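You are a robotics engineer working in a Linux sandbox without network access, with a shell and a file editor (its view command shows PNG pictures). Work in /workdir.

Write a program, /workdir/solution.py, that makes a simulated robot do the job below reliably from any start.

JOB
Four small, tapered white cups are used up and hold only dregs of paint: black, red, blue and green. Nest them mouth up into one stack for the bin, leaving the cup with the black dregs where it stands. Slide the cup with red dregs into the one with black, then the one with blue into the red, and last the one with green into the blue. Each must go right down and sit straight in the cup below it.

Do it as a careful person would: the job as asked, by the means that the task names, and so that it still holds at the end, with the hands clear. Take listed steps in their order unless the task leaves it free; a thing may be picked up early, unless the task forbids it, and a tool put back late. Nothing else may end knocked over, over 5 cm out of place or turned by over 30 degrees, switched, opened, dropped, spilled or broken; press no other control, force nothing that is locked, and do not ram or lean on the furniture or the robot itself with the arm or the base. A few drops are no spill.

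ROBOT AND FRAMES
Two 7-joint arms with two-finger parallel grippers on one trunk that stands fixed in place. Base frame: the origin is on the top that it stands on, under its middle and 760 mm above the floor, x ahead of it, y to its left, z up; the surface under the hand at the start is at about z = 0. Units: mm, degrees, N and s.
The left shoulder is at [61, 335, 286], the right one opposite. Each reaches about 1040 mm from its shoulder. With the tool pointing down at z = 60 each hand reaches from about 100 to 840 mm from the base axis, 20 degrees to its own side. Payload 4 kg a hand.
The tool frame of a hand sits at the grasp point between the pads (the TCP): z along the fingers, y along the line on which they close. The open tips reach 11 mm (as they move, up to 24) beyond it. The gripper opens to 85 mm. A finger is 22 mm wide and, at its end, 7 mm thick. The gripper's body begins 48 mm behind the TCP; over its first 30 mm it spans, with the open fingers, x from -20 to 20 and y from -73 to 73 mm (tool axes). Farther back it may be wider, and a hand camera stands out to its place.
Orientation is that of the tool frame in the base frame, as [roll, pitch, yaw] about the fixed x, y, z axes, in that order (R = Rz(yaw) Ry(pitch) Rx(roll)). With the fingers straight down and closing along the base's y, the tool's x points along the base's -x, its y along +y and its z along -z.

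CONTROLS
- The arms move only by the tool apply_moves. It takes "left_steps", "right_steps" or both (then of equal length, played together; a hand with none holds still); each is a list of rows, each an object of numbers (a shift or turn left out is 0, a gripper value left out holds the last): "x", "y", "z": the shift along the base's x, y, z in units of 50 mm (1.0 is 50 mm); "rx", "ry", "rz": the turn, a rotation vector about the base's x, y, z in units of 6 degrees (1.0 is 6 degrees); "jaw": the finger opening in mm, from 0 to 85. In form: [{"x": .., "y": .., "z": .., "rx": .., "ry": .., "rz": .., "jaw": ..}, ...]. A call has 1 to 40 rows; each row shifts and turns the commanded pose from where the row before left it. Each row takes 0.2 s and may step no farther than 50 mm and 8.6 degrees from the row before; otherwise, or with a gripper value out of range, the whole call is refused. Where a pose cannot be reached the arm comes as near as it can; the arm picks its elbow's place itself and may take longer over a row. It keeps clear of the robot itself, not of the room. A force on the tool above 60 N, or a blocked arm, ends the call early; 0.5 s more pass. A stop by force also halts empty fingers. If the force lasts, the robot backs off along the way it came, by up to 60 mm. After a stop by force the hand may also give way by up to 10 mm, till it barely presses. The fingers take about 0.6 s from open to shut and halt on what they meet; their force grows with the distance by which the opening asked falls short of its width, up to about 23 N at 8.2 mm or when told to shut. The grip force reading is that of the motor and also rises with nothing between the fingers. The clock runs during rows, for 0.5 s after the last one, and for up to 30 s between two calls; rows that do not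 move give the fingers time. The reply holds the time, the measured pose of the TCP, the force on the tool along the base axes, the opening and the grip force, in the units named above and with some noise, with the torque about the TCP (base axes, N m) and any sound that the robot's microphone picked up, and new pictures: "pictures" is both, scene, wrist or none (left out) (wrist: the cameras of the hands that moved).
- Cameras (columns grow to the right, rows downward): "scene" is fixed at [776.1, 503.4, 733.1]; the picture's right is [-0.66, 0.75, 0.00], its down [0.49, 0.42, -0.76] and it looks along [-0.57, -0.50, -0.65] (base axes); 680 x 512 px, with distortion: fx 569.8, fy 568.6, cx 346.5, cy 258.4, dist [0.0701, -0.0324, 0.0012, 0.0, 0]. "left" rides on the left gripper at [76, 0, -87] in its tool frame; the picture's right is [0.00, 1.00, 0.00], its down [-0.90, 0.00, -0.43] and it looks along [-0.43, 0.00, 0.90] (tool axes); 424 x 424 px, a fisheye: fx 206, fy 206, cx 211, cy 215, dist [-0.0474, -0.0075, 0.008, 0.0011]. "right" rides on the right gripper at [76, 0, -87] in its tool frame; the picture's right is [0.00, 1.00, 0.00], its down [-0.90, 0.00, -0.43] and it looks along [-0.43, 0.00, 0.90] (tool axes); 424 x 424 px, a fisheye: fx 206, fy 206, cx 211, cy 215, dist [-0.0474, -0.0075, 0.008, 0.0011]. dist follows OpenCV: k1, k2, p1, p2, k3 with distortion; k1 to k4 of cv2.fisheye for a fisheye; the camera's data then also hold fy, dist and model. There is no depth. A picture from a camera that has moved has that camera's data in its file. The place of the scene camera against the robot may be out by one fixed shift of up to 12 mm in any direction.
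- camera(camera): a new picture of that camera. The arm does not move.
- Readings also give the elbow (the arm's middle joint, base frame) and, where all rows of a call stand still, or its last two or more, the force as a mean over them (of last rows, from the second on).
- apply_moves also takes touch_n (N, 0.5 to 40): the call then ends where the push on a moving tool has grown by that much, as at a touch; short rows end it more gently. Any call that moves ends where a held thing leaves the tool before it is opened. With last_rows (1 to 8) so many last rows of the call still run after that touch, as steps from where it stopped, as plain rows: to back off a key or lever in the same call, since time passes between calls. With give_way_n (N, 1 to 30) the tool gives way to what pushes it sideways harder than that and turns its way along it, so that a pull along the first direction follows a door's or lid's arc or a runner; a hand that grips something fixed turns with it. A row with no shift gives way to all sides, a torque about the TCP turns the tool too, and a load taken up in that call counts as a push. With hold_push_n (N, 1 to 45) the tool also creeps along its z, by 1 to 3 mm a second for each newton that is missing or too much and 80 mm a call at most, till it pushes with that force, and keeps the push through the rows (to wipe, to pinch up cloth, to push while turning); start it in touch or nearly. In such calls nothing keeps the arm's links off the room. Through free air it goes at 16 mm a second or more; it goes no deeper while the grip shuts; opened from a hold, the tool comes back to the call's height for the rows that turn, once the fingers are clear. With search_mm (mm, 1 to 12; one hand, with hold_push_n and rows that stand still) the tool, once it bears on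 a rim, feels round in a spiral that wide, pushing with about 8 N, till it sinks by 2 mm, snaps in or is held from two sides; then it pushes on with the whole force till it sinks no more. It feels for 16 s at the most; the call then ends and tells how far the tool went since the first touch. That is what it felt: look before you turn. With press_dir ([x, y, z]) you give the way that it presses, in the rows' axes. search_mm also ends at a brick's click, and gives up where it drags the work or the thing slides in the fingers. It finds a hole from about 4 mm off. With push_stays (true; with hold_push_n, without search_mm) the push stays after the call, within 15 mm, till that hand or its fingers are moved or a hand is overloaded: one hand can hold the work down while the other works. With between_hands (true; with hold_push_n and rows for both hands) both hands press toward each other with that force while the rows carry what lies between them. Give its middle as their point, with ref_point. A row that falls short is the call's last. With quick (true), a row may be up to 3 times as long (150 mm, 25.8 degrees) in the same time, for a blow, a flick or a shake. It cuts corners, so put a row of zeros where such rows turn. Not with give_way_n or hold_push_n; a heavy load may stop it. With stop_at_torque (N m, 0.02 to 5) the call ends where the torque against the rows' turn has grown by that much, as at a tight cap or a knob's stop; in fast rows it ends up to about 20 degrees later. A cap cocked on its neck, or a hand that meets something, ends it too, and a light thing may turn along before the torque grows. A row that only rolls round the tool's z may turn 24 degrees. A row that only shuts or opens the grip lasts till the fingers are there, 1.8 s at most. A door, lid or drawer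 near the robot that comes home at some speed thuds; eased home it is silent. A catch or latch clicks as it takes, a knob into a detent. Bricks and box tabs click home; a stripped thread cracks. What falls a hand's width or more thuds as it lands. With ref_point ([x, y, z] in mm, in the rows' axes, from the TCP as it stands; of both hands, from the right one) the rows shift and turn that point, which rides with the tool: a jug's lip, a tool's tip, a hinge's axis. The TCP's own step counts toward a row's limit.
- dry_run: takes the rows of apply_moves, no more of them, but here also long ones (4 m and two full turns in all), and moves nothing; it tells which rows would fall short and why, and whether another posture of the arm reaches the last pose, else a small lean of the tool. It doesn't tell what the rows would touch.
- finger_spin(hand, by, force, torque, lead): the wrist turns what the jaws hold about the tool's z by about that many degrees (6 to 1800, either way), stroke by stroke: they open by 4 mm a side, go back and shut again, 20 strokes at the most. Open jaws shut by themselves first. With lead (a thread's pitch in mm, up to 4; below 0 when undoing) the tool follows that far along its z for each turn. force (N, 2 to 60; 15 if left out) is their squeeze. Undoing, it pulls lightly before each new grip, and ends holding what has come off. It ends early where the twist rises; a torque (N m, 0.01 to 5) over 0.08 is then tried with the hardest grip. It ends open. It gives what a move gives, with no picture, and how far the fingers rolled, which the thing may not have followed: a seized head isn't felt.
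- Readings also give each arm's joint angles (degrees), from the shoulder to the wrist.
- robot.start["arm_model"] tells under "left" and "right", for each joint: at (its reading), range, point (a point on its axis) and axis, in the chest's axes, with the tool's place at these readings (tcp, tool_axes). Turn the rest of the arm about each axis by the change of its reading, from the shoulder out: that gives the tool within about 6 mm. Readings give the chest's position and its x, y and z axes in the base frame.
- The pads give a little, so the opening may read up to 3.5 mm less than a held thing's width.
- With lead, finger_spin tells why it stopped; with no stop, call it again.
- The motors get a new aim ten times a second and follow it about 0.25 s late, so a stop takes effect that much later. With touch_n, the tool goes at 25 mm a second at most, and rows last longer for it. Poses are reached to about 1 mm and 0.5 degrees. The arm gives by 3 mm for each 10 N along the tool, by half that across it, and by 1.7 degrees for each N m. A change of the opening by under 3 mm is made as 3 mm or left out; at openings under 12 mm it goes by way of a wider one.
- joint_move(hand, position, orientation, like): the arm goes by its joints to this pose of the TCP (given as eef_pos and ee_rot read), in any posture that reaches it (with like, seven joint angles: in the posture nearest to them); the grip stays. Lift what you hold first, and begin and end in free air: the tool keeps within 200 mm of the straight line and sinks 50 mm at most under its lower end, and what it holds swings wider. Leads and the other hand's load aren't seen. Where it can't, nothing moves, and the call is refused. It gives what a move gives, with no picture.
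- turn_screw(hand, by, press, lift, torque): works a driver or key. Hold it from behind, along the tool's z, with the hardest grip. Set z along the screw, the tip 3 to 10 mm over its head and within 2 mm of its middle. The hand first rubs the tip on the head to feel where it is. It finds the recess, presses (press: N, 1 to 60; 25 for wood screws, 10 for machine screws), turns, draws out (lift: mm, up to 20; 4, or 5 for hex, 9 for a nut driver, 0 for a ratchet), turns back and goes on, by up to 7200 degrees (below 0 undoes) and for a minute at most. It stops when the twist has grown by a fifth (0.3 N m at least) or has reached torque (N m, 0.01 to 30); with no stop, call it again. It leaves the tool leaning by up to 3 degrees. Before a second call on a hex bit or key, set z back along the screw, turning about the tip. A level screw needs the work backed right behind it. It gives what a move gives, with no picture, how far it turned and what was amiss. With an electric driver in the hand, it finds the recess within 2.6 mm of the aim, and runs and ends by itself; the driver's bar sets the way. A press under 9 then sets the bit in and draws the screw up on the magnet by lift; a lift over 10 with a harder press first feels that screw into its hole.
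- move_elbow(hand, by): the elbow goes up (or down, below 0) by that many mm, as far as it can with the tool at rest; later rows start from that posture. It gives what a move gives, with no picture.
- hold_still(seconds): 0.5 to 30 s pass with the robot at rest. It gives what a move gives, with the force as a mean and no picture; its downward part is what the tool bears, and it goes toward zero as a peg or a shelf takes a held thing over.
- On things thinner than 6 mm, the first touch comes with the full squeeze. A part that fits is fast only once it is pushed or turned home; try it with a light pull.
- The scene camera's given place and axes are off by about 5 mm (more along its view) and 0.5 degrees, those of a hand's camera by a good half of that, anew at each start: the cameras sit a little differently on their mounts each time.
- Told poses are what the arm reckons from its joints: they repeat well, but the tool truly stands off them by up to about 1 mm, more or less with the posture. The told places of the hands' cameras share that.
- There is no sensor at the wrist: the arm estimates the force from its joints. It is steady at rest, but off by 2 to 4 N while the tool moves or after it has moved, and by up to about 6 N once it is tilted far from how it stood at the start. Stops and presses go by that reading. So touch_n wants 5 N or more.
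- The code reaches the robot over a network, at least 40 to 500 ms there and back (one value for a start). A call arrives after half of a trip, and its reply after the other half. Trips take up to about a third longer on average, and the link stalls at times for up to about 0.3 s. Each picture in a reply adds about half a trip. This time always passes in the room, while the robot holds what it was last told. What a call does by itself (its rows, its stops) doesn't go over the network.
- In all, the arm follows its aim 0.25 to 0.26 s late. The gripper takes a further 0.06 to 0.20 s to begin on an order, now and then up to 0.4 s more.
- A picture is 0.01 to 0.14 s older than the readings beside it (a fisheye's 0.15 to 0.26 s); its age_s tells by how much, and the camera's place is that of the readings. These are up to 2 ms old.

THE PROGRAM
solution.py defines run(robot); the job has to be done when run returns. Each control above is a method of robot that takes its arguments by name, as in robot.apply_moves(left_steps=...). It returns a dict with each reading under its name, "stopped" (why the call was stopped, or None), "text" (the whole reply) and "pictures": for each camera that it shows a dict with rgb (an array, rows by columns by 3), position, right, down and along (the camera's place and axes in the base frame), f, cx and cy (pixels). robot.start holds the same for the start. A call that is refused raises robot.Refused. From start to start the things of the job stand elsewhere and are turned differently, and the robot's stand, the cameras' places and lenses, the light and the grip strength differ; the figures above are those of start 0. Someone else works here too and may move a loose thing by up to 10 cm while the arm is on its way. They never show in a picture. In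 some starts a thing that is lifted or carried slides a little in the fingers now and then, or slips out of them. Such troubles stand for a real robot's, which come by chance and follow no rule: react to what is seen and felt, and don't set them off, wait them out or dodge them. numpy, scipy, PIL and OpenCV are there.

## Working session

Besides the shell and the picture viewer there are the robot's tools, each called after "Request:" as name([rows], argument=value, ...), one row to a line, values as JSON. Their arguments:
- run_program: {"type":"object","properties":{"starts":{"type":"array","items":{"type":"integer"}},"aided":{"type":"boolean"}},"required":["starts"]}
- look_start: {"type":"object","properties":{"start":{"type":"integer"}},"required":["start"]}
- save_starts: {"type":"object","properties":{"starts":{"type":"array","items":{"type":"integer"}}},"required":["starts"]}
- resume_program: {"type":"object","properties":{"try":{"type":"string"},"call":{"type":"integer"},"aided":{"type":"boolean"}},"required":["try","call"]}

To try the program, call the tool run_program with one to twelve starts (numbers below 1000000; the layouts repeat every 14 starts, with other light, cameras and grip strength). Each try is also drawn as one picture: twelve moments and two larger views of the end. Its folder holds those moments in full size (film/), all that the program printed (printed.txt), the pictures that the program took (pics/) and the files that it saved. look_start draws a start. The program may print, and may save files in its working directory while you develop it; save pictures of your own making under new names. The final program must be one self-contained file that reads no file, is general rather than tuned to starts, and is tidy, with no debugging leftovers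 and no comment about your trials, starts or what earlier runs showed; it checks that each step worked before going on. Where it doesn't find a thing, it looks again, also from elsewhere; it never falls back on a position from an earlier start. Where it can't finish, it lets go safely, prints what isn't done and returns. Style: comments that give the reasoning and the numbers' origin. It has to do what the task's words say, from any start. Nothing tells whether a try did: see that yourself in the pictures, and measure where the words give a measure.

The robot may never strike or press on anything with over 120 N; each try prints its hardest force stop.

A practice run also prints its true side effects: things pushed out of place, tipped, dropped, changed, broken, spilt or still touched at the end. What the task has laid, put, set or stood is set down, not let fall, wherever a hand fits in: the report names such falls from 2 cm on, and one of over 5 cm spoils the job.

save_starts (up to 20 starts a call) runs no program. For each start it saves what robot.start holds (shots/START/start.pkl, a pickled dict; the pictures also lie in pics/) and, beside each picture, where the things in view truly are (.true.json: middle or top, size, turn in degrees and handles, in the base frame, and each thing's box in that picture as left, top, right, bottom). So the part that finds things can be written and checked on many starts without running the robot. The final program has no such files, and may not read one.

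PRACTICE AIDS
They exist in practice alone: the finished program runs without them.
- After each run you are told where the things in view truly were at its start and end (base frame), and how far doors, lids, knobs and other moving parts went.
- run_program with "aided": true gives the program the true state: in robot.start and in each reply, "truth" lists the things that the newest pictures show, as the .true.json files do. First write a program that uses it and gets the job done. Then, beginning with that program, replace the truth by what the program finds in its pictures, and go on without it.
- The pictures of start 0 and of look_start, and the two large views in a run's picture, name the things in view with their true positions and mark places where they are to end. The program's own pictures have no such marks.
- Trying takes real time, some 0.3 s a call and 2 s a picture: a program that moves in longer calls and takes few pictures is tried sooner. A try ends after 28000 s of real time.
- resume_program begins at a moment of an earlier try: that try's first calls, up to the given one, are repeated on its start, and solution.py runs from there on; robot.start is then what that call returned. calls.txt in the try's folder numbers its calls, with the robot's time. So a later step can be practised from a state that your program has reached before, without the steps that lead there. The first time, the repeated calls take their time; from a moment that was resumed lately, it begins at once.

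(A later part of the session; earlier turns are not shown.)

View /workdir/dev/a.png

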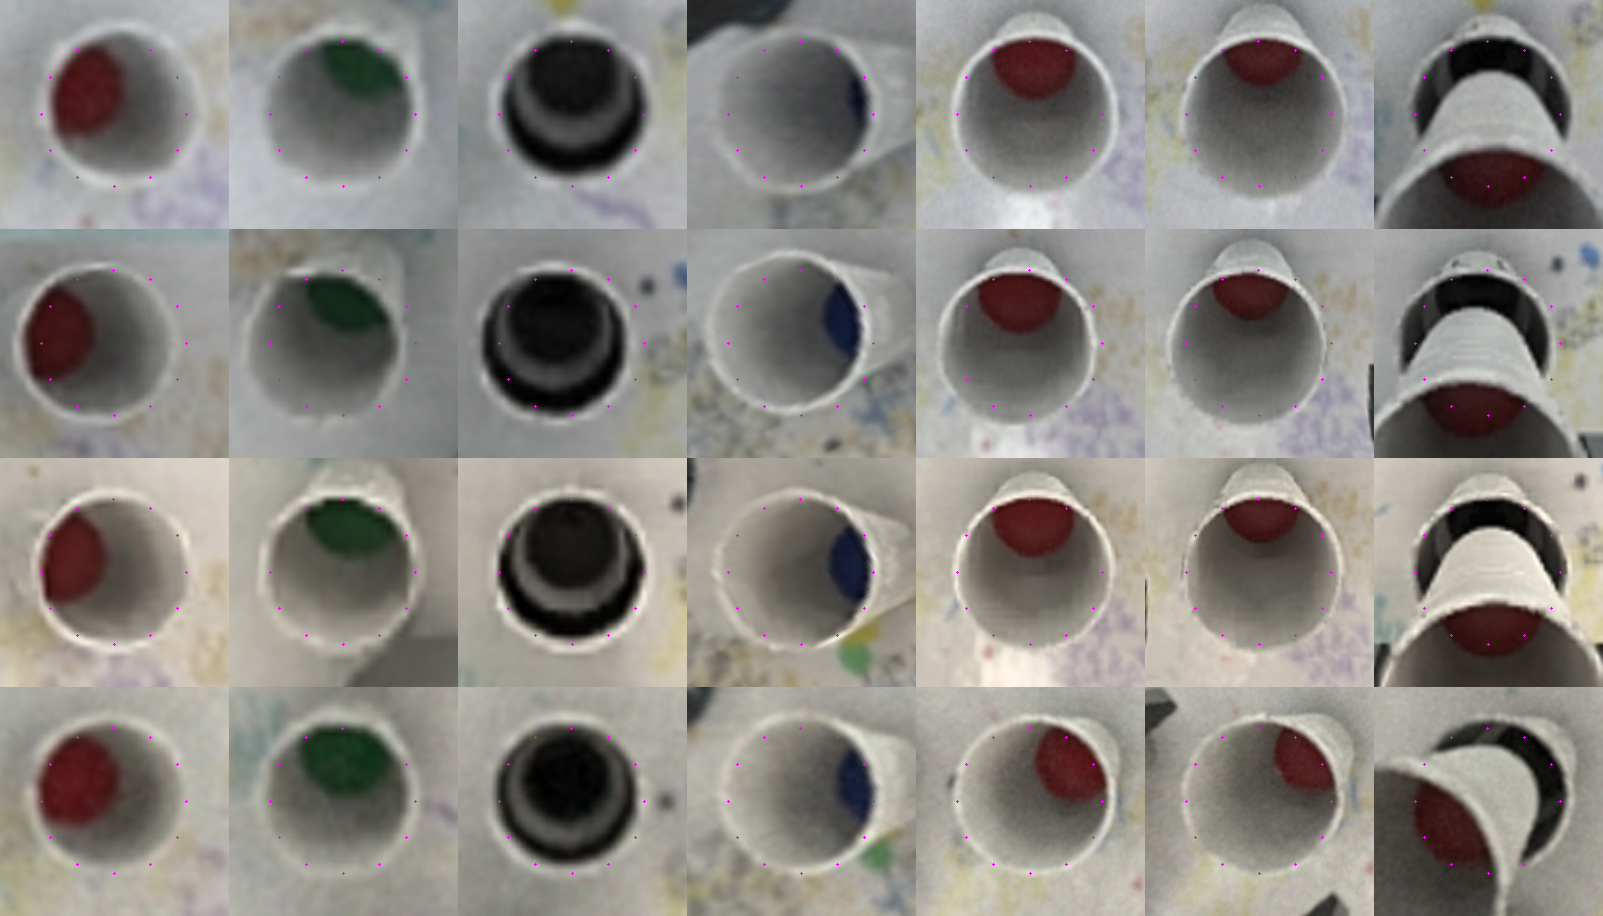

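```bash
cd /workdir; cat > dev/v1.py <<'E'
import numpy as np,cv2,pickle,glob
def proj(pic,P):
    Q=(np.asarray(P,float)-pic['position'])@np.array([pic['right'],pic['down'],pic['along']]).T
    K=np.array([[pic['f'],0,pic['cx']],[0,pic['fy'],pic['cy']],[0,0,1]])
    return cv2.projectPoints(Q.reshape(-1,3),np.zeros(3),np.zeros(3),K,np.array(pic['dist'],float))[0].reshape(*Q.shape[:-1],2).astype(np.float32)
out=[]
# side views onto the plane y=0
for s in (12,18,9,19):
    pic=pickle.load(open(f'shots/{s}/start.pkl','rb'))['pictures']['scene']
    X,Z=np.meshgrid(np.arange(-160,160,.8),np.arange(360,-40,-.8))
    uv=proj(pic,np.stack([X,X*0,Z],-1)); im=cv2.remap(pic['rgb'],uv[...,0],uv[...,1],cv2.INTER_CUBIC)
    for x in range(-150,160,50): cv2.line(im,(int((x+160)/.8),0),(int((x+160)/.8),500),(255,255,0) if x else (255,0,0),1)
    for z in range(0,360,50): cv2.line(im,(0,int((360-z)/.8)),(400,int((360-z)/.8)),(255,255,0) if z else (255,0,0),1)
    out.append(im)
cv2.imwrite('dev/a.png',np.hstack(out)[:,:,::-1])
E
python3 dev/v1.py
```

```text
(no output)
```

View /workdir/dev/a.png

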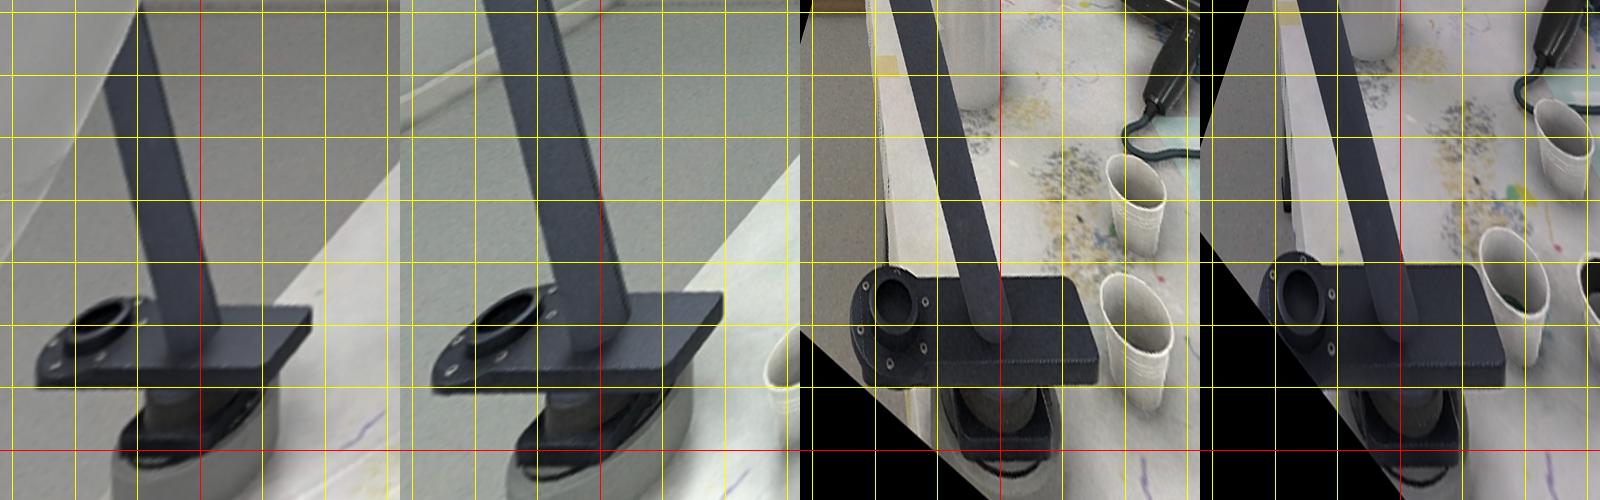

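```bash
cd /workdir; cat > dev/vision.py <<'E'
import cv2
import numpy as np
from scipy.optimize import least_squares
from scipy.spatial.transform import Rotation

UP = np.array([0.0, 0.0, 1.0])

# The cups, as measured in the pictures and between the fingers (mm).
HEIGHT = 58.0        # foot to top of the rim
BEAD = 57.0          # foot to the middle of the rolled rim, the bright ring that is seen
RIM_R = 26.8         # radius of that ring
DREGS_Z = 6.0        # foot to the surface of the paint
DREGS_R = 18.0


def unit(v):
    return v / np.linalg.norm(v, axis=-1, keepdims=True)


def plane_axes(axis):
    """Two unit vectors square to axis and to each other."""
    a = unit(np.cross([0.0, 1.0, 0.0] if abs(axis[1]) < 0.9 else [1.0, 0.0, 0.0], axis))
    return a, np.cross(axis, a)


def spokes(axis, n):
    """n unit vectors round axis."""
    a, b = plane_axes(axis)
    t = np.arange(n) * 2 * np.pi / n
    return np.outer(np.cos(t), a) + np.outer(np.sin(t), b)


class View:
    """A fisheye picture with its camera; mount is the camera's shift and turn on its mount."""

    def __init__(self, picture, mount):
        self.picture = picture
        told = np.array([picture["right"], picture["down"], picture["along"]], float)
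        self.eye = np.array(picture["position"], float) + mount[:3] @ told
        self.axes = Rotation.from_rotvec(mount[3:], degrees=True).as_matrix() @ told

    def pixels(self, points):
        """Where points of the base frame show, and whether they lie in the lit circle."""
        p = self.picture
        q = (np.asarray(points, float) - self.eye) @ self.axes.T
        r = np.hypot(q[..., 0], q[..., 1]) + 1e-9
        t = np.arctan2(r, q[..., 2])
        scale = t * np.polyval([*p["dist"][::-1], 1.0], t * t) / r
        uv = np.stack([p["f"] * scale * q[..., 0] + p["cx"], p["fy"] * scale * q[..., 1] + p["cy"]], -1)
        size = np.array(p["rgb"].shape[1::-1])
        return uv, (t < 1.05) & (uv > 1).all(-1) & (uv < size - 2).all(-1)

    def colours(self, points):
        """The picture's RGB at points (an array of shape (rows, columns, 3)); NaN outside it."""
        uv, inside = self.pixels(points)
        rgb = cv2.remap(self.picture["rgb"].astype(np.float32), uv.astype(np.float32), None, cv2.INTER_CUBIC)
        rgb[~inside] = np.nan
        return rgb

    def greys(self, points):
        return self.colours(points).mean(-1)

    def onto(self, points, origin, axis):
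        """Slides points along their lines of sight onto a plane."""
        rays = points - self.eye
        return self.eye + rays * (((origin - self.eye) @ axis) / (rays @ axis))[..., None]

    def mm_per_pixel(self, point):
        return np.linalg.norm(point - self.eye) / self.picture["f"]


def trace_rim(view, centre, axis, reach, hidden=None):
    """Finds the rim along 72 spokes, as the sharpest bright line within reach of where it is expected.

    Returns the points (on the expected plane), their spokes and the line's contrast, 0 where unseen.
    """
    step = 0.25
    gap = int(round(max(1.6, 1.6 * view.mm_per_pixel(centre)) / step))
    offsets = np.arange(-int(reach / step) - gap, int(reach / step) + gap + 1) * step
    fan = spokes(axis, 216)
    points = centre + fan[:, None] * (RIM_R + offsets)[None, :, None]
    grey = view.greys(points)
    if hidden is not None:
        grey[hidden(points)] = np.nan
    grey = np.roll(grey, 1, 0).reshape(72, 3, -1).mean(1)
    grey = cv2.GaussianBlur(grey, (7, 1), 1.5)
    crest, inner, outer = grey[:, gap:-gap], grey[:, :-2 * gap], grey[:, 2 * gap:]
    # A plain edge, such as that of the paint, has one bright side: the weaker side counts most.
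    rise, fall = crest - inner, crest - outer
    line = (0.75 * np.minimum(rise, fall) + 0.25 * np.maximum(rise, fall).clip(None, 0.15 * crest))
    white = np.nanpercentile(crest, 80) if np.isfinite(crest).any() else 255.0
    line = np.nan_to_num(np.where(crest > 0.6 * white, line / white, 0.0))
    best = line.argmax(1)
    fan = fan[::3]
    contrast = line.max(1) * (best > 0) * (best < line.shape[1] - 1)
    return centre + fan * (RIM_R + offsets[gap:-gap][best])[:, None], fan, contrast


def fit_rim(view, centre, axis=UP, reach=6.0, hidden=None, free_radius=True):
    """Fits the rim's circle on a known plane: (centre, radius, share of the circle seen on it)."""
    a, b = plane_axes(axis)
    centre, radius, share = np.array(centre, float), RIM_R, 0.0
    near = max(0.7, 0.6 * view.mm_per_pixel(centre))
    for width in (reach, 3.0, 2.5):
        points, fan, contrast = trace_rim(view, centre, axis, width, hidden)
        weight = np.clip(contrast / 0.03, 0, 1)
        offset = np.linalg.norm(points - centre, axis=1) - RIM_R
        design = np.c_[fan @ a, fan @ b, np.ones(len(fan))]
        stiff = np.diag([1e-3, 1e-3, 0.5 if free_radius else 30.0])
        # Start from the shift that most spokes agree with, so that stains cannot pull the fit.
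        grid = np.arange(-width, width + 0.1, 0.5)
        trial = np.array([(x, y, 0.0) for x in grid for y in grid])
        votes = np.exp(-((offset - trial @ design.T) / (1.5 * near)) ** 2) @ weight
        fit = trial[votes.argmax()]
        for _ in range(6):
            w = weight * np.clip(1 - ((offset - design @ fit) / (2.5 * near)) ** 2, 0, 1) ** 2
            fit = np.linalg.solve(design.T @ (design * w[:, None]) + stiff, design.T @ (w * offset))
        centre, radius = centre + fit[0] * a + fit[1] * b, RIM_R + fit[2]
        share = np.mean((np.abs(offset - design @ fit) < near) & (contrast > 0.012))
    return centre, radius, share


def dregs_colour(view, rim, axis=UP):
    """Names the paint seen through the mouth at rim: a colour, "none", or None if the floor is hidden."""
    floor = rim - axis * (BEAD - DREGS_Z)
    disc = floor + spokes(axis, 36)[:, None] * (np.sqrt(np.linspace(0.02, 0.75, 14)) * DREGS_R)[None, :, None]
    margin = 2.5 + 1.5 * view.mm_per_pixel(rim)
    seen = np.linalg.norm(view.onto(disc, rim, axis) - rim, axis=-1) < RIM_R - margin
    paint = view.colours(disc)[seen]
    paint = paint[np.isfinite(paint).all(-1)]
    if len(paint) < 25:
        return None
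    # The white rim takes out the camera's colour cast and brightness.
    ring = view.colours(rim + spokes(axis, 72)[None] * RIM_R)[0]
    r, g, b = np.median(paint, 0) / np.nanpercentile(ring, 70, axis=0)
    return r, g, b


def ring_candidates(view, z, most=10):
    """Places on the plane at height z where the picture best resembles a rim."""
    cell = 2.0
    span = min(1.1 * (view.eye[2] - z), 360.0)
    steps = np.arange(-span, span, cell)
    plane = np.stack([*np.meshgrid(view.eye[0] + steps, view.eye[1] + steps, indexing="ij"),
                      np.full((len(steps),) * 2, z)], -1)
    grey = view.greys(plane)
    white = np.nanpercentile(grey, 70)
    gap = max(2.5, 1.7 * view.mm_per_pixel(plane[len(steps) // 2, len(steps) // 2]))

    def shifted(v):
        move = np.float32([[1, 0, -v[1] / cell], [0, 1, -v[0] / cell]])
        return cv2.warpAffine(grey, move, grey.shape, borderValue=np.nan)

    score = np.zeros_like(grey)
    for spoke in spokes(UP, 32):
        crest = shifted(spoke * RIM_R)
        rise, fall = crest - shifted(spoke * (RIM_R - gap)), crest - shifted(spoke * (RIM_R + gap))
        line = (0.75 * np.minimum(rise, fall) + 0.25 * np.maximum(rise, fall).clip(None, 0.15 * white)) / white
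        score += np.nan_to_num(np.clip(line / 0.04, -1, 1)) / 32
    peaks = np.argwhere((score == cv2.dilate(score, np.ones((11, 11), np.uint8))) & (score > 0.15))
    peaks = sorted(peaks, key=lambda p: -score[tuple(p)])[:most]
    return [(plane[tuple(p)],score[tuple(p)]) for p in peaks]
E
cat > dev/t1.py <<'E'
import sys; sys.path.insert(0,'dev')
from vision import *
import pickle,glob,time,warnings
for s in (1,2,3,4):
  for tag in ('survey','cal1','cal2'):
    d=pickle.load(open(glob.glob(f'runs/006_start{s}/p*_{tag}.pkl')[0],'rb'))
    v=View(d['pic'],np.zeros(6)); t=time.time(); out=[]
    for c,sc in ring_candidates(v,BEAD):
        c,r,sh=fit_rim(v,c,reach=4); col=dregs_colour(v,c)
        k=min(d['cups'],key=lambda k:np.linalg.norm(c[:2]-d['cups'][k]['centre'][:2])); e=c[:2]-d['cups'][k]['centre'][:2]
        out.append('%s %.2f %.2f r%.1f e%s %s'%(k,sc,sh,r,e.round(1),None if col is None else np.round(col,2)) if np.linalg.norm(e)<12 else '(%.2f %.2f)'%(sc,sh))
    print(s,tag,'%.1fs'%(time.time()-t),' | '.join(out))
E
python3 dev/t1.py
```

```text
1 survey 0.1s blue 0.43 0.93 r28.3 e[4.5 1.5] [0.15 0.19 0.36] | red 0.32 0.94 r28.3 e[ 3.3 -2.3] [0.41 0.13 0.15]
1 cal1 0.1s blue 0.22 0.74 r28.0 e[1.6 1.5] None
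1 cal2 0.0s blue 0.57 0.76 r27.8 e[2.6 5.1] [0.15 0.2  0.36]
2 survey 0.1s red 0.90 1.00 r27.7 e[0.1 6.5] [0.37 0.12 0.13] | blue 0.84 0.96 r27.7 e[0.  6.7] [0.13 0.17 0.35] | black 0.22 1.00 r28.0 e[-0.1  6.6] [0.08 0.08 0.08] | green 0.19 0.83 r28.2 e[-0.8  7.1] [0.12 0.26 0.16] | (0.15 0.25) | (0.15 0.39)
2 cal1 0.1s blue 0.87 1.00 r27.6 e[4.3 4.4] [0.09 0.13 0.27] | red 0.35 0.99 r27.5 e[4.6 3.2] [0.4  0.16 0.17] | black 0.32 1.00 r27.5 e[4.2 3.6] [0.08 0.08 0.08] | (0.19 0.36)
2 cal2 0.1s black 0.51 1.00 r27.6 e[-4.7  2.5] [0.03 0.03 0.03] | blue 0.43 1.00 r27.5 e[-4.7  3.6] [0.15 0.19 0.34] | red 0.22 0.86 r27.7 e[-4.4  2.1] [0.29 0.1  0.1 ] | green 0.21 0.96 r28.0 e[-6.1  3.7] [0.11 0.24 0.15]
3 survey 0.1s green 0.79 0.96 r27.5 e[1.7 1.4] [0.14 0.26 0.17] | blue 0.77 0.90 r27.5 e[1.3 0.8] [0.14 0.19 0.37] | red 0.70 0.99 r27.7 e[0.6 0.4] [0.38 0.14 0.15] | black 0.54 1.00 r27.7 e[1.1 0.4] [0.11 0.1  0.1 ] | (0.18 0.42) | (0.18 0.44)
3 cal1 0.1s green 0.80 0.96 r27.3 e[0.1 1. ] [0.13 0.23 0.15] | red 0.58 0.99 r27.3 e[-0.9  0.4] [0.36 0.14 0.14] | black 0.43 1.00 r27.4 e[-0.1  0.3] [0.09 0.08 0.08] | blue 0.38 0.99 r27.7 e[0.7 1.5] [0.11 0.14 0.27] | (0.16 0.24) | (0.15 0.21)
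3 cal2 0.1s blue 0.97 1.00 r27.2 e[ 2.3 -0.6] [0.14 0.19 0.35] | green 0.93 1.00 r27.1 e[2.  0.1] [0.13 0.25 0.16] | black 0.80 1.00 r27.4 e[ 1.7 -0.7] [0.03 0.03 0.03]
4 survey 0.1s blue 0.83 0.96 r27.6 e[2.3 1.2] [0.14 0.19 0.37] | green 0.56 1.00 r28.0 e[2.6 2.1] [0.15 0.3  0.18] | red 0.51 1.00 r27.8 e[2.5 2.3] [0.43 0.13 0.14] | black 0.26 1.00 r28.1 e[2.4 2.1] [0.04 0.04 0.05]
4 cal1 0.1s green 0.95 1.00 r27.4 e[ 3.5 -1.1] [0.14 0.25 0.17] | blue 0.76 0.93 r27.7 e[ 3.3 -0.4] [0.12 0.15 0.28] | black 0.40 1.00 r27.5 e[ 3.4 -0.7] [0.07 0.07 0.07] | red 0.33 1.00 r27.5 e[ 3.6 -0.6] [0.42 0.15 0.15]
4 cal2 0.1s blue 0.93 1.00 r27.1 e[0.4 0.5] [0.17 0.21 0.38] | black 0.76 1.00 r27.5 e[0.5 0.9] [0.04 0.04 0.04] | green 0.72 0.94 r27.3 e[0.6 0.7] [0.12 0.27 0.16] | red 0.20 0.86 r28.0 e[0.8 0.5] [0.36 0.13 0.14]
```

```bash
cd /workdir; python3 - <<'E'
s=open('dev/vision.py').read()
s=s.replace("RIM_R = 26.8 ","RIM_R = 27.2 ")
i=s.index("def ring_candidates")
s=s[:i]+'''def ring_candidates(view, z, most=10):
    """Places on the plane at height z where the picture best resembles a rim."""
    cell = 1.5
    steps = np.arange(-1.0, 1.0, cell / min(1.1 * (view.eye[2] - z), 340.0))
    steps = (np.arange(len(steps)) - len(steps) // 2) * cell
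    plane = np.stack([*np.meshgrid(view.eye[0] + steps, view.eye[1] + steps, indexing="ij"),
                      np.full((len(steps),) * 2, z)], -1)
    grey = cv2.GaussianBlur(view.greys(plane), (3, 3), 0.5)
    white = np.nanpercentile(grey, 70)
    gap = max(2.5, 1.9 * view.mm_per_pixel(plane[len(steps) // 2, len(steps) // 2]))

    def shifted(image, v):
        move = np.float32([[1, 0, -v[1] / cell], [0, 1, -v[0] / cell]])
        return cv2.warpAffine(image, move, image.shape, borderValue=np.nan)

    score = np.zeros_like(grey)
    for spoke in spokes(UP, 32):
        line = bright_line(shifted(grey, -gap * spoke), grey, shifted(grey, gap * spoke), white)
        line = np.clip(line / 0.05, 0, 1).astype(np.float32)
        # The ring may look a little larger or smaller than it is.
        score += np.nan_to_num(np.fmax.reduce([shifted(line, spoke * (RIM_R + d)) for d in (-1.0, 0.3, 1.6)])) / 32
    peaks = np.argwhere((score == cv2.dilate(score, np.ones((15, 15), np.uint8))) & (score > 0.25))
    peaks = sorted(peaks, key=lambda p: -score[tuple(p)])[:most]
    return [(plane[tuple(p)],score[tuple(p)]) for p in peaks]


def fit_mount(sightings):
    """The camera's shift and turn on its mount, from rims sighted as (name, picture, pixel) in several poses."""
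    names = sorted({name for name, *_ in sightings})
    guess = {name: rim for name, _, rim in sightings}
    seen_at = [View(picture, np.zeros(6)).pixels(rim)[0] for _, picture, rim in sightings]
    spread = np.array([3.0, 3.0, 4.0, 0.3, 0.3, 0.3])

    def misses(x):
        rims = {name: guess[name] + [*x[6 + 2 * i:8 + 2 * i], 0.0] for i, name in enumerate(names)}
        off = [View(picture, x[:6]).pixels(rims[name])[0] - uv for (name, picture, _), uv in zip(sightings, seen_at)]
        return np.r_[np.concatenate(off) / 0.4, x[:6] / spread]

    r=least_squares(misses, np.zeros(6 + 2 * len(names)), loss="soft_l1", f_scale=2.0)
    return r.x[:6], np.abs(r.fun[:-6]).max()*.4
'''
s=s.replace('''def trace_rim(''','''def bright_line(inner, crest, outer, white):
    """How much crest looks like a thin bright line. A plain edge has one bright side, so the weaker side counts most."""
    rise, fall = crest - inner, crest - outer
    line = 0.75 * np.minimum(rise, fall) + 0.25 * np.minimum(np.maximum(rise, fall), 0.15 * white)
    return np.nan_to_num(np.where(crest > 0.6 * white, line / white, 0.0))


def trace_rim(''')
a=s.index("    # A plain edge, such"); b=s.index("    best = line.argmax")
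s=s[:a]+'''    white = np.nanpercentile(crest, 80) if np.isfinite(crest).any() else 255.0
    line = bright_line(inner, crest, outer, white)
'''+s[b:]
open('dev/vision.py','w').write(s)
E
cat > dev/t1.py <<'E'
import sys; sys.path.insert(0,'dev')
from vision import *
import pickle,glob,time,warnings
def load(s,tag): return pickle.load(open(glob.glob(f'runs/006_start{s}/p*_{tag}.pkl')[0],'rb'))
for s in (1,2,3,4):
  S=[]
  for tag in ('survey','cal1','cal2'):
    d=load(s,tag)
    v=View(d['pic'],np.zeros(6)); t=time.time(); out=[]
    for c,sc in ring_candidates(v,BEAD):
        c,r,sh=fit_rim(v,c,reach=4); col=dregs_colour(v,c)
        k=min(d['cups'],key=lambda k:np.linalg.norm(c[:2]-d['cups'][k]['centre'][:2])); e=c[:2]-d['cups'][k]['centre'][:2]
        if np.linalg.norm(e)<12: S.append((k,d['pic'],c)); out.append('%s %.2f %.2f'%(k,sc,sh))
        elif sh>.45: out.append('(%.2f %.2f)'%(sc,sh))
    print(s,tag,'%.1fs'%(time.time()-t),' | '.join(out))
  m,res=fit_mount(S); print('mount',m.round(2),res.round(2))
  for tag,k in [(k+'_'+t,k) for k in('red','blue','green') for t in('hover','done')]+[('red_over','black'),('blue_over','red'),('green_over','blue')]:
    try: d=load(s,tag)
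    except IndexError: continue
    v=View(d['pic'],m); c0=np.array(d['cups'][k]['centre'])+[0,0,28]
    c,r,sh=fit_rim(v,c0+[3,-2,0],free_radius='over' not in tag); print('   ',tag,(c-c0)[:2].round(1),'%.1f %.2f'%(r,sh),end=';')
  print()
E
python3 dev/t1.py
```

```text
1 survey 0.3s red 0.96 0.97 | black 0.90 0.92 | blue 0.89 0.96 | green 0.77 0.76
1 cal1 0.1s black 0.96 1.00 | red 0.91 1.00 | blue 0.80 0.72 | green 0.60 0.65
1 cal2 0.2s black 0.95 1.00 | green 0.76 0.88 | red 0.76 0.96 | blue 0.70 0.75
mount [-0.8  -0.25  7.49  0.05 -0.14  0.04] 0.61
    red_hover [ 0.7 -1.1] 27.3 0.65;    red_done [ 0.7 -0.8] 26.9 0.76;    blue_hover [ 0.8 -0.8] 27.3 0.81;    blue_done [ 0.9 -1.9] 26.9 0.75;    green_hover [ 0.7 -0.5] 27.3 0.86;    red_over [ 1.2 -0.2] 27.4 0.47;    blue_over [ 1.5 -1.1] 27.2 0.58;    green_over [ 0.3 -1.2] 27.0 0.86;
2 survey 0.2s blue 0.98 0.96 | red 0.98 1.00 | black 0.96 1.00 | green 0.89 0.86
2 cal1 0.2s black 0.96 1.00 | blue 0.96 0.97 | red 0.86 0.99 | green 0.73 0.92
2 cal2 0.2s black 0.97 1.00 | blue 0.97 1.00 | red 0.80 0.88 | green 0.78 0.96
mount [ 4.25 -1.83  1.28  0.13 -0.22 -0.04] 0.18
    red_hover [ 0.4 -0.4] 27.3 0.67;    red_done [ 0.2 -0.6] 27.1 0.82;    blue_hover [ 0.3 -0.6] 27.3 0.85;    blue_done [ 0.1 -0.3] 27.0 0.78;    green_hover [-0.2  0. ] 27.3 0.89;    green_done [ 0.7 -0.8] 26.9 0.93;    red_over [ 0.4 -0.3] 27.5 0.50;    blue_over [ 0.7 -0.1] 27.3 0.61;    green_over [0.6 0.4] 27.3 0.51;
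3 survey 0.3s black 0.99 1.00 | green 0.98 0.96 | blue 0.94 0.86 | red 0.93 0.99
3 cal1 0.2s black 0.96 1.00 | green 0.95 0.93 | blue 0.93 0.99 | red 0.81 0.99
3 cal2 0.1s black 0.98 1.00 | green 0.96 0.99 | blue 0.95 1.00 | red 0.82 0.86
mount [-2.26 -1.23  0.44  0.07 -0.31  0.  ] 0.41
    red_hover [1.4 0.1] 27.4 0.74;    red_over [1.5 0.8] 27.5 0.44;
4 survey 0.3s blue 0.98 0.97 | green 0.96 0.96 | black 0.95 1.00 | red 0.94 1.00
4 cal1 0.2s black 0.97 1.00 | green 0.96 0.99 | blue 0.94 0.94 | red 0.87 0.99
4 cal2 0.2s green 0.97 0.97 | blue 0.96 1.00 | black 0.96 1.00 | red 0.80 0.89
mount [ 0.32  0.12  2.3  -0.03 -0.34 -0.04] 0.29
    red_hover [ 1.3 -2. ] 27.2 0.85;    red_done [ 1.9 -2. ] 26.7 0.92;    blue_hover [ 1.1 -1.5] 27.3 0.86;    blue_done [ 2.6 -1.3] 27.0 0.90;    green_hover [ 2.3 -1.2] 27.0 0.92;    green_done [ 2.  -1.1] 26.9 0.86;    red_over [ 1.7 -2.5] 27.3 0.56;    blue_over [ 1.6 -1.2] 27.1 0.61;    green_over [ 2.6 -0.8] 27.4 0.50;
```

```bash
cd /workdir; python3 - <<'E'
s=open('dev/vision.py').read()
s=s.replace("return [(plane[tuple(p)],score[tuple(p)]) for p in peaks]","return [plane[tuple(p)] for p in peaks]")
s=s.replace('''    r=least_squares(misses, np.zeros(6 + 2 * len(names)), loss="soft_l1", f_scale=2.0)
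    return r.x[:6], np.abs(r.fun[:-6]).max()*.4
''','''    return least_squares(misses, np.zeros(6 + 2 * len(names)), loss="soft_l1", f_scale=2.0).x[:6]
''')
s=s.replace('''    return r, g, b
''','''    if r > 1.7 * max(g, b) and r > 0.15:
        return "red"
    if b > 1.35 * max(r, g) and b > 0.12:
        return "blue"
    if g > 1.25 * max(r, b) and g > 0.1:
        return "green"
    return "black" if max(r, g, b) < 0.2 else "none"
''')
open('dev/vision.py','w').write(s)
E
cat > dev/ctl.py <<'E'


ORDER = ("black", "red", "blue", "green")
PITCH = 24.5
LEAN = 7.0
PINCH_R = 23.3
PINCH_DEPTH = 14.0
TIP = 24.0
JAW_READY = 22.0
SHOULDER = {"left": np.array([61.0, 335.0, 286.0]), "right": np.array([61.0, -335.0, 286.0])}
HAND = np.array([(0, s * y, z, r) for s in (-1, 1) for y, z, r in
                 ((13, 14, 12), (18, -3, 14), (27, -22, 20), (37, -42, 21), (46, -61, 21))]
                + [(0, 0, -88, 45), (76, 0, -87, 28), (-50, 0, -105, 32), (0, 0, -150, 48), (60, 0, -165, 45),
                   (0, 0, -220, 48)], float)


class Trouble(Exception):
    pass


def turn(axis, degrees):
    return Rotation.from_rotvec(np.asarray(axis, float) * degrees, degrees=True).as_matrix()


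def facing(heading):
    return turn(UP, heading) @ np.diag([1.0, -1.0, -1.0])


def heading_of(rot):
    return np.degrees(np.arctan2(rot[1, 0], rot[0, 0]))


def pinch_pose(rim, heading, side):
    level = facing(heading)
    out = side * level[:, 1]
    rot = turn(np.cross(UP, out), LEAN) @ level
    return rim + (HEIGHT - BEAD) * UP + PINCH_R * out + (PINCH_DEPTH - TIP) * rot[:, 2], rot


def plate_gap(points):
    d = np.abs(points - [-24.0, 0.0, 0.0]) - [97.0, 29.0, 100.0]
    return np.linalg.norm(np.maximum(d, 0), axis=-1) + np.minimum(d.max(-1), 0)


def pillar_gap(points, xy, radius, top):
    side, over = np.linalg.norm(points[:, :2] - xy, axis=1) - radius, points[:, 2] - top
    return np.hypot(np.maximum(side, 0), np.maximum(over, 0)) + np.minimum(np.maximum(side, over), 0)


def clearance(pos, rot, rims):
    c = pos + HAND[:, :3] @ rot.T
    gaps = [plate_gap(c), pillar_gap(c, [0, 0], 48, 45), c[:, 2] + 10,
            np.hypot(c[:, 0] + 5 + 0.25 * (c[:, 2] - 100), c[:, 1]) - 22]
    gaps += [pillar_gap(c, s[:2], 55, 340) for s in SHOULDER.values()]
    gaps += [pillar_gap(c, rim[:2], RIM_R + 1, rim[2] + 1) for rim in rims]
    return (np.min(gaps, 0) - HAND[:, 3]).min()


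def in_reach(side, pos, rot):
    wrist = pos - 310.0 * rot[:, 2] - SHOULDER[side]
    twist = (heading_of(rot) - np.degrees(np.arctan2(wrist[1], wrist[0])) + 180) % 360 - 180
    return 262 < np.linalg.norm(wrist) < 705 and abs(twist) < 140


class Arm:
    def __init__(self, robot, side):
        self.robot, self.side, self.reply = robot, side, robot.start
        self.mount = None
        self.pos, self.rot = self.measured()

    def reading(self, name):
        return self.reply[f"{self.side}_{name}"]

    def measured(self):
        return (np.array(self.reading("eef_pos"), float),
                Rotation.from_euler("xyz", self.reading("ee_rot"), degrees=True).as_matrix())

    def play(self, rows, **options):
        self.reply = self.robot.apply_moves(**{f"{self.side}_steps": rows}, **options)
        if self.reply["stopped"]:
            self.pos, self.rot = self.measured()
        return self.reply["stopped"]

    def move(self, pos, rot=None, speed=150.0, jaw=None, **options):
        pos, rot = np.array(pos, float), self.rot if rot is None else rot
        shift, spin = pos - self.pos, Rotation.from_matrix(rot @ self.rot.T).as_rotvec(degrees=True)
        count = int(max(np.ceil(np.linalg.norm(shift) / (0.2 * speed)), np.ceil(np.linalg.norm(spin) / 8.0), 1))
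        row = dict(zip(("x", "y", "z", "rx", "ry", "rz"), map(float, np.r_[shift / 50, spin / 6] / count)))
        if jaw is not None:
            row["jaw"] = jaw
        self.pos, self.rot = pos, rot
        rows = [row] * count + [{}]
        for first in range(0, len(rows), 40):
            if self.play(rows[first:first + 40], **options):
                break
        return self.reply["stopped"]

    def jaws(self, opening):
        self.play([{"jaw": opening}, {}])

    def look(self):
        picture = self.robot.camera(camera=self.side)["pictures"][self.side]
        return View(picture, np.zeros(6) if self.mount is None else self.mount)


class Job:
    def __init__(self, robot):
        self.robot = robot
        self.arms = {side: Arm(robot, side) for side in SHOULDER}
        self.arm = self.arms["right"]
        self.rims = {}
        self.stack = ["black"]

    def sight(self, view, z=BEAD):
        found = {}
        for guess in ring_candidates(view, z):
            rim, radius, share = fit_rim(view, guess, reach=4.0)
            colour = dregs_colour(view, rim)
            if share > 0.55 and colour in ORDER:
                found.setdefault(colour, rim)
        return found

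    def wake(self):
        arm = self.arm
        other = self.arms["left" if arm.side == "right" else "right"]
        other.move([420, np.sign(SHOULDER[other.side][1]) * 400, 340])
        if abs(heading_of(arm.rot)) > 135:
            way = -np.sign(arm.reading("joint angles")[6] * self.robot.start["arm_model"][arm.side]["axis"][6][2])
            arm.move([420, arm.pos[1], 340], facing(180 + way * 90))
        sightings = []
        for pos, heading in (([150, 0, 310], 0), ([170, 60, 210], -60), ([170, -60, 210], 60)):
            arm.move(pos, facing(heading), jaw=85)
            view = arm.look()
            sightings += [(c, view.picture, rim) for c, rim in self.sight(view).items()]
        arm.mount = fit_mount(sightings)
        print("mount", arm.mount.round(2))
        for colour, picture, rim in sightings:
            self.rims[colour] = fit_rim(View(picture, arm.mount), rim, reach=9)[0]
        print(self.rims)

    def survey(self):
        arm = self.arm
        arm.move([*arm.pos[:2], 220])
        arm.move([150, 0, 310], facing(0), jaw=85)
        view = arm.look()
        top = self.stack[-1]
        found = {c: r for c, r in self.sight(view).items() if c not in self.stack}
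        found.update({c: r for c, r in self.sight(view, self.rims[top][2]).items() if c == top})
        print("survey", found)
        self.rims.update(found)

    def nest(self, colour):
        arm, below = self.arm, self.stack[-1]
        rim = self.rims[colour]
        others = [r for c, r in self.rims.items() if c != colour]

        def merit(choice):
            pos, rot = pinch_pose(rim, *choice)
            there = pinch_pose(self.rims[below] + PITCH * UP, *choice)
            if not (in_reach(arm.side, pos, rot) and in_reach(arm.side, *there)):
                return -1e3
            return min(clearance(pos, rot, others), clearance(*there, []), 25) - 0.05 * abs(choice[0])
        choice = max(((h, s) for h in range(-90, 91, 10) for s in (-1, 1)), key=merit)
        print(colour, choice, merit(choice))
        pos, rot = pinch_pose(rim, *choice)
        safe = max(r[2] for r in self.rims.values()) + 50
        arm.move([*arm.pos[:2], max(safe, arm.pos[2])])
        arm.move([*pos[:2], max(safe, 135)], rot, jaw=JAW_READY)
        for _ in range(2):
            arm.move(pos - 30 * rot[:, 2])
            view = arm.look()
            seen, radius, share = fit_rim(view, rim, reach=8)
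            print("hover", seen.round(1), radius.round(1), share.round(2), dregs_colour(view, seen))
            if share < 0.45:
                raise Trouble("not there")
            rim, moved = seen, np.linalg.norm(seen - rim)
            pos, rot = pinch_pose(rim, *choice)
            if moved < 2.5:
                break
        arm.move(pos - 30 * rot[:, 2])
        if arm.move(pos, touch_n=7):
            print("touch on the way down", arm.reply["stopped"])
        arm.jaws(0)
        print("pinch", arm.reading("opening"), arm.reading("gripper_force"), arm.reading("force"))
        if not 3 < arm.reading("opening") < 10:
            arm.jaws(JAW_READY)
            raise Trouble("missed")
        p, r = arm.measured()
        held = (rim - p) @ r

        def check(tag):
            view = arm.look()
            p, r = arm.measured()
            seen, radius, share = fit_rim(view, p + r @ held)
            print(tag, ((seen - p) @ r - held).round(1), radius.round(1), share.round(2), arm.reading("opening"))
            if arm.reading("opening") < 3:
                self.robot.camera(camera="scene")
                raise Trouble("lost")
            return view, seen
        check("gripped")
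        away = np.zeros(3)
        near = np.array([np.clip(rim[0], -121, 73), np.clip(rim[1], -29, 29), rim[2]])
        gap = np.linalg.norm(rim - near)
        if gap < 40:
            away = unit(rim - near) * (40 - gap)
            arm.move(arm.pos + 6 * UP, speed=50)
            arm.move(arm.pos + away, speed=50)
        lower = self.rims[below]
        z = pos[2] + lower[2] + 13
        print(arm.move([*arm.pos[:2], z], speed=100))
        check("lifted")
        print(arm.move([*(pos + lower - rim)[:2], z], speed=100))
        view, seen = check("over")

        def hidden(points):
            return np.any([np.linalg.norm(view.onto(points, seen - d * UP, UP) - seen + d * UP, axis=-1)
                           < RIM_R + 3 - 0.15 * d for d in np.linspace(0, BEAD, 8)], 0)
        target, radius, share = fit_rim(view, lower, hidden=hidden, free_radius=False)
        print("target", target.round(1), radius.round(1), share.round(2), "off", (target - seen).round(1))
        if share < 0.25:
            raise Trouble("no stack")
        arm.move(arm.pos + [*(target - seen)[:2], 0], speed=50)
        hang = seen[2] - arm.measured()[0][2]
        stop = arm.move([*arm.pos[:2], lower[2] + 17 - hang], speed=20, touch_n=6)
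        print("touch", arm.measured()[0][2] + hang - lower[2], arm.reading("force"), bool(stop))
        arm.move(arm.pos - 3 * UP, speed=10)
        top = arm.measured()[0][2] + hang
        print("push", top - lower[2], arm.reading("force"))
        arm.jaws(JAW_READY)
        goal = arm.pos - 40 * arm.rot[:, 2]
        if arm.move(goal, speed=60):
            arm.move(goal, speed=60)
        self.stack.append(colour)
        self.rims[below] = target
        self.rims[colour] = np.array([*target[:2], top])
        arm.move(self.rims[colour] + [-76, 0, 70], facing(0), jaw=85)
        view = arm.look()
        seen, radius, share = fit_rim(view, self.rims[colour])
        print("done", seen.round(1), (seen - self.rims[colour]).round(1), radius.round(1), share.round(2), dregs_colour(view, seen))
        self.rims[colour] = seen


def run(robot):
    job = Job(robot)
    job.wake()
    for colour in ORDER[1:]:
        for _ in range(3):
            try:
                job.nest(colour)
                break
            except Trouble as trouble:
                print("TROUBLE", trouble)
                if job.arm.reading("opening") < 10:
                    job.arm.move(job.arm.pos + [0, 0, 30])
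                    robot.camera(camera=job.arm.side)
                    if job.arm.reading("opening") > 3:
                        return
                job.survey()
    job.arm.move(job.arm.pos + [60, 0, 60])
E
cat > dev/log.py <<'E'


# ---- development logging ----
import pickle as _pk, builtins as _bi
_run = run
_lines = []
def print(*a):
    _lines.append(' '.join(str(x) for x in a))
class _Spy:
    def __init__(s, r):
        s._r, s.start, s.Refused, s.n, s.k, s.last, s.prev = r, r.start, r.Refused, 0, 0, r.start, None
    def _note(s, r):
        s.k += 1
        if r.get('truth'):
            c = [(tuple(int(v) for v in t['centre']), t['tilt'], int(t['yaw'])) for t in r['truth'] if t['name'] in ('small cup', 'black paint cup')]
            if c != s.prev: _lines.append('      #%d T %s' % (s.k, c))
            s.prev = c
        if r.get('stopped'): _lines.append('      #%d STOP %s' % (s.k, r['stopped'][:90]))
        snd = [l for l in r['text'].split('\n') if 'sound' in l.lower()]
        if snd: _lines.append('      #%d SOUND %s' % (s.k, snd))
    def camera(s, camera):
        r = s._r.camera(camera=camera); s.n += 1; s._note(r)
        _pk.dump(dict(pic=r['pictures'][camera], truth=r.get('truth'), hand=camera, call=s.k, last={k: v for k, v in s.last.items() if k not in ('pictures', 'truth')}), open('p%02d_%s.pkl' % (s.n, camera), 'wb'))
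        _lines.append('      #%d pic %d' % (s.k, s.n))
        return r
    def __getattr__(s, name):
        f = getattr(s._r, name)
        def g(**kw):
            r = f(**kw); s._note(r)
            if name != 'dry_run': s.last = r
            return r
        return g
def run(robot):
    np.set_printoptions(suppress=True, precision=1, linewidth=200)
    try:
        _run(_Spy(robot))
    finally:
        open('log.txt', 'w').write('\n'.join(_lines) + '\n')
E
cat dev/vision.py dev/ctl.py dev/log.py > solution.py; python3 -c "import solution"
```

```text
(no output)
```

Request:
run_program(starts=[8,10,5], aided=true)

```text
start 8: the program ran to its end; ended at 87 s after 68 calls; force stops 0; side effects: black cup tipped; cup tipped; cup tipped; black cup was pushed out of place; picture: runs/010_start8/film.png
truly, at the start (base frame, mm): small cup middle [229.0, -104.0, 29.0], turned 82.0 degrees; black paint cup middle [186.0, -2.0, 29.0], turned 175.0 degrees; small cup middle [193.0, 153.0, 29.0], turned -42.0 degrees; small cup middle [99.0, 22.0, 29.0], turned -3.0 degrees; nozzle cap middle [597.0, -249.0, 154.0], turned -90.0 degrees; gold stirring stick middle [460.0, -28.0, 92.0], turned -145.0 degrees; gold paint flip lid middle [473.0, -340.0, 98.0], turned to -0.0 degrees (shut 0.0, open 150.0); flip-top cap middle [473.0, -340.0, 88.0], turned -168.0 degrees; gold paint cup middle [474.0, -18.0, 69.0], turned -90.0 degrees; screw cap middle [433.0, -414.0, 133.0], turned -162.0 degrees; hair dryer switch middle [388.0, 333.0, 25.0], slid to -0.0 (shut 0.0, open 20.0); squeeze bottle middle [597.0, -249.0, 69.0], turned -90.0 degrees; white paint cup middle [590.0, 430.0, 59.0], turned -90.0 degrees; hair dryer middle [359.0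, 357.0, 24.0], turned -50.0 degrees; metallic gold paint bottle middle [473.0, -340.0, 46.0], turned -168.0 degrees; canvas middle [500.0, 0.0, 31.0], turned -90.0 degrees
truly, at the end (base frame, mm): small cup middle [237.0, -3.0, 26.0], turned 106.0 degrees; black paint cup middle [262.0, 5.0, 22.0], turned 135.0 degrees; small cup middle [213.0, -10.0, 28.0], turned -66.0 degrees; small cup middle [71.0, -24.0, 29.0], turned 20.0 degrees; hair dryer middle [359.0, 357.0, 24.0], turned -50.0 degrees; hair dryer switch middle [388.0, 333.0, 25.0], slid to -0.0 (shut 0.0, open 20.0); white paint cup middle [590.0, 430.0, 59.0], turned -90.0 degrees; gold stirring stick middle [461.0, -27.0, 91.0], turned -145.0 degrees; spray bottle trigger middle [688.0, 645.0, 225.0], turned to -0.0 degrees (shut 0.0, open 20.0); gold paint cup middle [475.0, -18.0, 69.0], turned -90.0 degrees; sponge middle [555.0, 585.0, 16.0]; paper towel middle [285.0, 603.0, 1.0], its own corners [[208.0, 650.0, 0.0], [208.0, 650.0, 1.0], [346.0, 669.0, 1.0], [346.0, 669.0, 0.0]], 54% lying open; canvas middle [500.0, 0.0, 31.0], turned -90.0 degrees; hair dryer cord middle [699.0, 329.0, 17.0]
truly, parts that move: gold paint flip lid turns from 0 (shut) to 150 (open) degrees: -0 at the start, -0 to -0 on the way, -0 at the end; hair dryer switch slides from 0 (shut) to 20 (open) mm: -0 at the start, -0 to -0 on the way, -0 at the end; spray bottle trigger turns from 0 (shut) to 20 (open) degrees: -0 at the start, -0 to -0 on the way, -0 at the end

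start 10: the program ran to its end; ended at 92 s after 62 calls; force stops 0; side effects: cup is still touched; picture: runs/010_start10/film.png
truly, at the start (base frame, mm): small cup middle [222.0, -233.0, 29.0], turned -39.0 degrees; black paint cup middle [207.0, -23.0, 29.0], turned 107.0 degrees; small cup middle [188.0, 111.0, 29.0], turned -91.0 degrees; small cup middle [130.0, 20.0, 29.0], turned -90.0 degrees; screw cap middle [433.0, -464.0, 133.0], turned -162.0 degrees; gold paint flip lid middle [473.0, -390.0, 98.0], turned to -0.0 degrees (shut 0.0, open 150.0); flip-top cap middle [473.0, -390.0, 88.0], turned -168.0 degrees; nozzle cap middle [597.0, -299.0, 154.0], turned -90.0 degrees; gold stirring stick middle [460.0, -77.0, 92.0], turned -145.0 degrees; gold paint cup middle [474.0, -68.0, 69.0], turned -90.0 degrees; metallic gold paint bottle middle [473.0, -390.0, 46.0], turned -168.0 degrees; silicone oil bottle middle [433.0, -464.0, 70.0], turned -162.0 degrees; hair dryer switch middle [387.0, 283.0, 25.0], slid to -0.0 (shut 0.0, open 20.0); canvas middle [500.0, -50.0, 31.0], turned -90.0 degrees; squeeze bottle middle [597.0, -298.0, 69.0], turned -90.0 degrees; hair dryer middle [359.0, 307.0, 24.0], turned -50.0 degrees
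truly, at the end (base frame, mm): small cup middle [197.0, -27.0, 53.0], turned -42.0 degrees; black paint cup middle [197.0, -27.0, 29.0], turned 110.0 degrees; small cup middle [191.0, -31.0, 98.0], turned -89.0 degrees; small cup middle [202.0, -30.0, 211.0], turned -92.0 degrees; gold stirring stick middle [460.0, -77.0, 92.0], turned -145.0 degrees; hair dryer middle [359.0, 307.0, 24.0], turned -50.0 degrees; white paint cup middle [590.0, 380.0, 59.0], turned -90.0 degrees; gold paint cup middle [474.0, -68.0, 69.0], turned -90.0 degrees; hair dryer switch middle [387.0, 283.0, 25.0], slid to -0.0 (shut 0.0, open 20.0); spray bottle trigger middle [687.0, 596.0, 225.0], turned to -0.0 degrees (shut 0.0, open 20.0); canvas middle [500.0, -50.0, 31.0], turned -90.0 degrees; sponge middle [555.0, 535.0, 16.0]; paper towel middle [285.0, 553.0, 1.0], its own corners [[207.0, 600.0, 0.0], [207.0, 600.0, 1.0], [346.0, 619.0, 1.0], [346.0, 619.0, 0.0]], 54% lying open; absorbent pad middle [556.0, -49.0, 1.0], its own corners [[279.0, 224.0, 1.0], [273.0, -315.0, 1.0], [833.0, -321.0, 1.0], [839.0, 218.0, 1.0]], 100% lying open; spray bottle middle [700.0, 630.0, 135.0], turned 70.0 degrees; hair dryer cord middle [699.0, 279.0, 17.0]
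truly, parts that move: gold paint flip lid turns from 0 (shut) to 150 (open) degrees: -0 at the start, -0 to -0 on the way, -0 at the end; hair dryer switch slides from 0 (shut) to 20 (open) mm: -0 at the start, -0 to -0 on the way, -0 at the end; spray bottle trigger turns from 0 (shut) to 20 (open) degrees: -0 at the start, -0 to -0 on the way, -0 at the end

start 5: the program ran to its end; ended at 89 s after 66 calls; force stops 0; side effects: none; picture: runs/010_start5/film.png
truly, at the start (base frame, mm): small cup middle [230.0, -130.0, 29.0], turned -90.0 degrees; black paint cup middle [202.0, 38.0, 29.0], turned 95.0 degrees; small cup middle [238.0, 162.0, 29.0], turned -95.0 degrees; small cup middle [122.0, 55.0, 29.0], turned 112.0 degrees; gold stirring stick middle [460.0, -27.0, 92.0], turned -145.0 degrees; nozzle cap middle [597.0, -249.0, 154.0], turned -90.0 degrees; gold paint cup middle [474.0, -18.0, 69.0], turned -90.0 degrees; gold paint flip lid middle [473.0, -340.0, 98.0], turned to -0.0 degrees (shut 0.0, open 150.0); flip-top cap middle [473.0, -340.0, 88.0], turned -168.0 degrees; riser block middle [377.0, -124.0, 12.0], turned -91.0 degrees; squeeze bottle middle [597.0, -248.0, 69.0], turned -90.0 degrees; canvas middle [500.0, 0.0, 31.0], turned -90.0 degrees; screw cap middle [433.0, -414.0, 133.0], turned -162.0 degrees; metallic gold paint bottle middle [473.0, -340.0, 46.0], turned -168.0 degrees; hair dryer switch middle [387.0, 333.0, 25.0], slid to -0.0 (shut 0.0, open 20.0); absorbent pad middle [556.0, 1.0, 1.0], its own corners [[279.0, 274.0, 1.0], [273.0, -265.0, 1.0], [833.0, -271.0, 1.0], [839.0, 268.0, 1.0]], 100% lying open
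truly, at the end (base frame, mm): small cup middle [205.0, 41.0, 56.0], turned -96.0 degrees; black paint cup middle [205.0, 41.0, 29.0], turned 95.0 degrees; small cup middle [205.0, 41.0, 82.0], turned -102.0 degrees; small cup middle [205.0, 41.0, 108.0], turned 110.0 degrees; hair dryer middle [359.0, 357.0, 24.0], turned -50.0 degrees; hair dryer switch middle [387.0, 333.0, 25.0], slid to -0.0 (shut 0.0, open 20.0); riser block middle [377.0, 123.0, 12.0], turned -94.0 degrees; white paint cup middle [590.0, 430.0, 59.0], turned -90.0 degrees; gold stirring stick middle [460.0, -27.0, 92.0], turned -145.0 degrees; gold paint cup middle [474.0, -18.0, 69.0], turned -90.0 degrees; spray bottle trigger middle [687.0, 646.0, 225.0], turned to -0.0 degrees (shut 0.0, open 20.0); canvas middle [500.0, 0.0, 31.0], turned -90.0 degrees; sponge middle [555.0, 585.0, 16.0]; paper towel middle [285.0, 603.0, 1.0], its own corners [[207.0, 650.0, 0.0], [207.0, 650.0, 1.0], [346.0, 669.0, 1.0], [346.0, 669.0, 0.0]], 54% lying open; hair dryer cord middle [699.0, 329.0, 17.0]
truly, parts that move: gold paint flip lid turns from 0 (shut) to 150 (open) degrees: -0 at the start, -0 to -0 on the way, -0 at the end; hair dryer switch slides from 0 (shut) to 20 (open) mm: -0 at the start, -0 to -0 on the way, -0 at the end; spray bottle trigger turns from 0 (shut) to 20 (open) degrees: -0 at the start, -0 to -0 on the way, -0 at the end
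```

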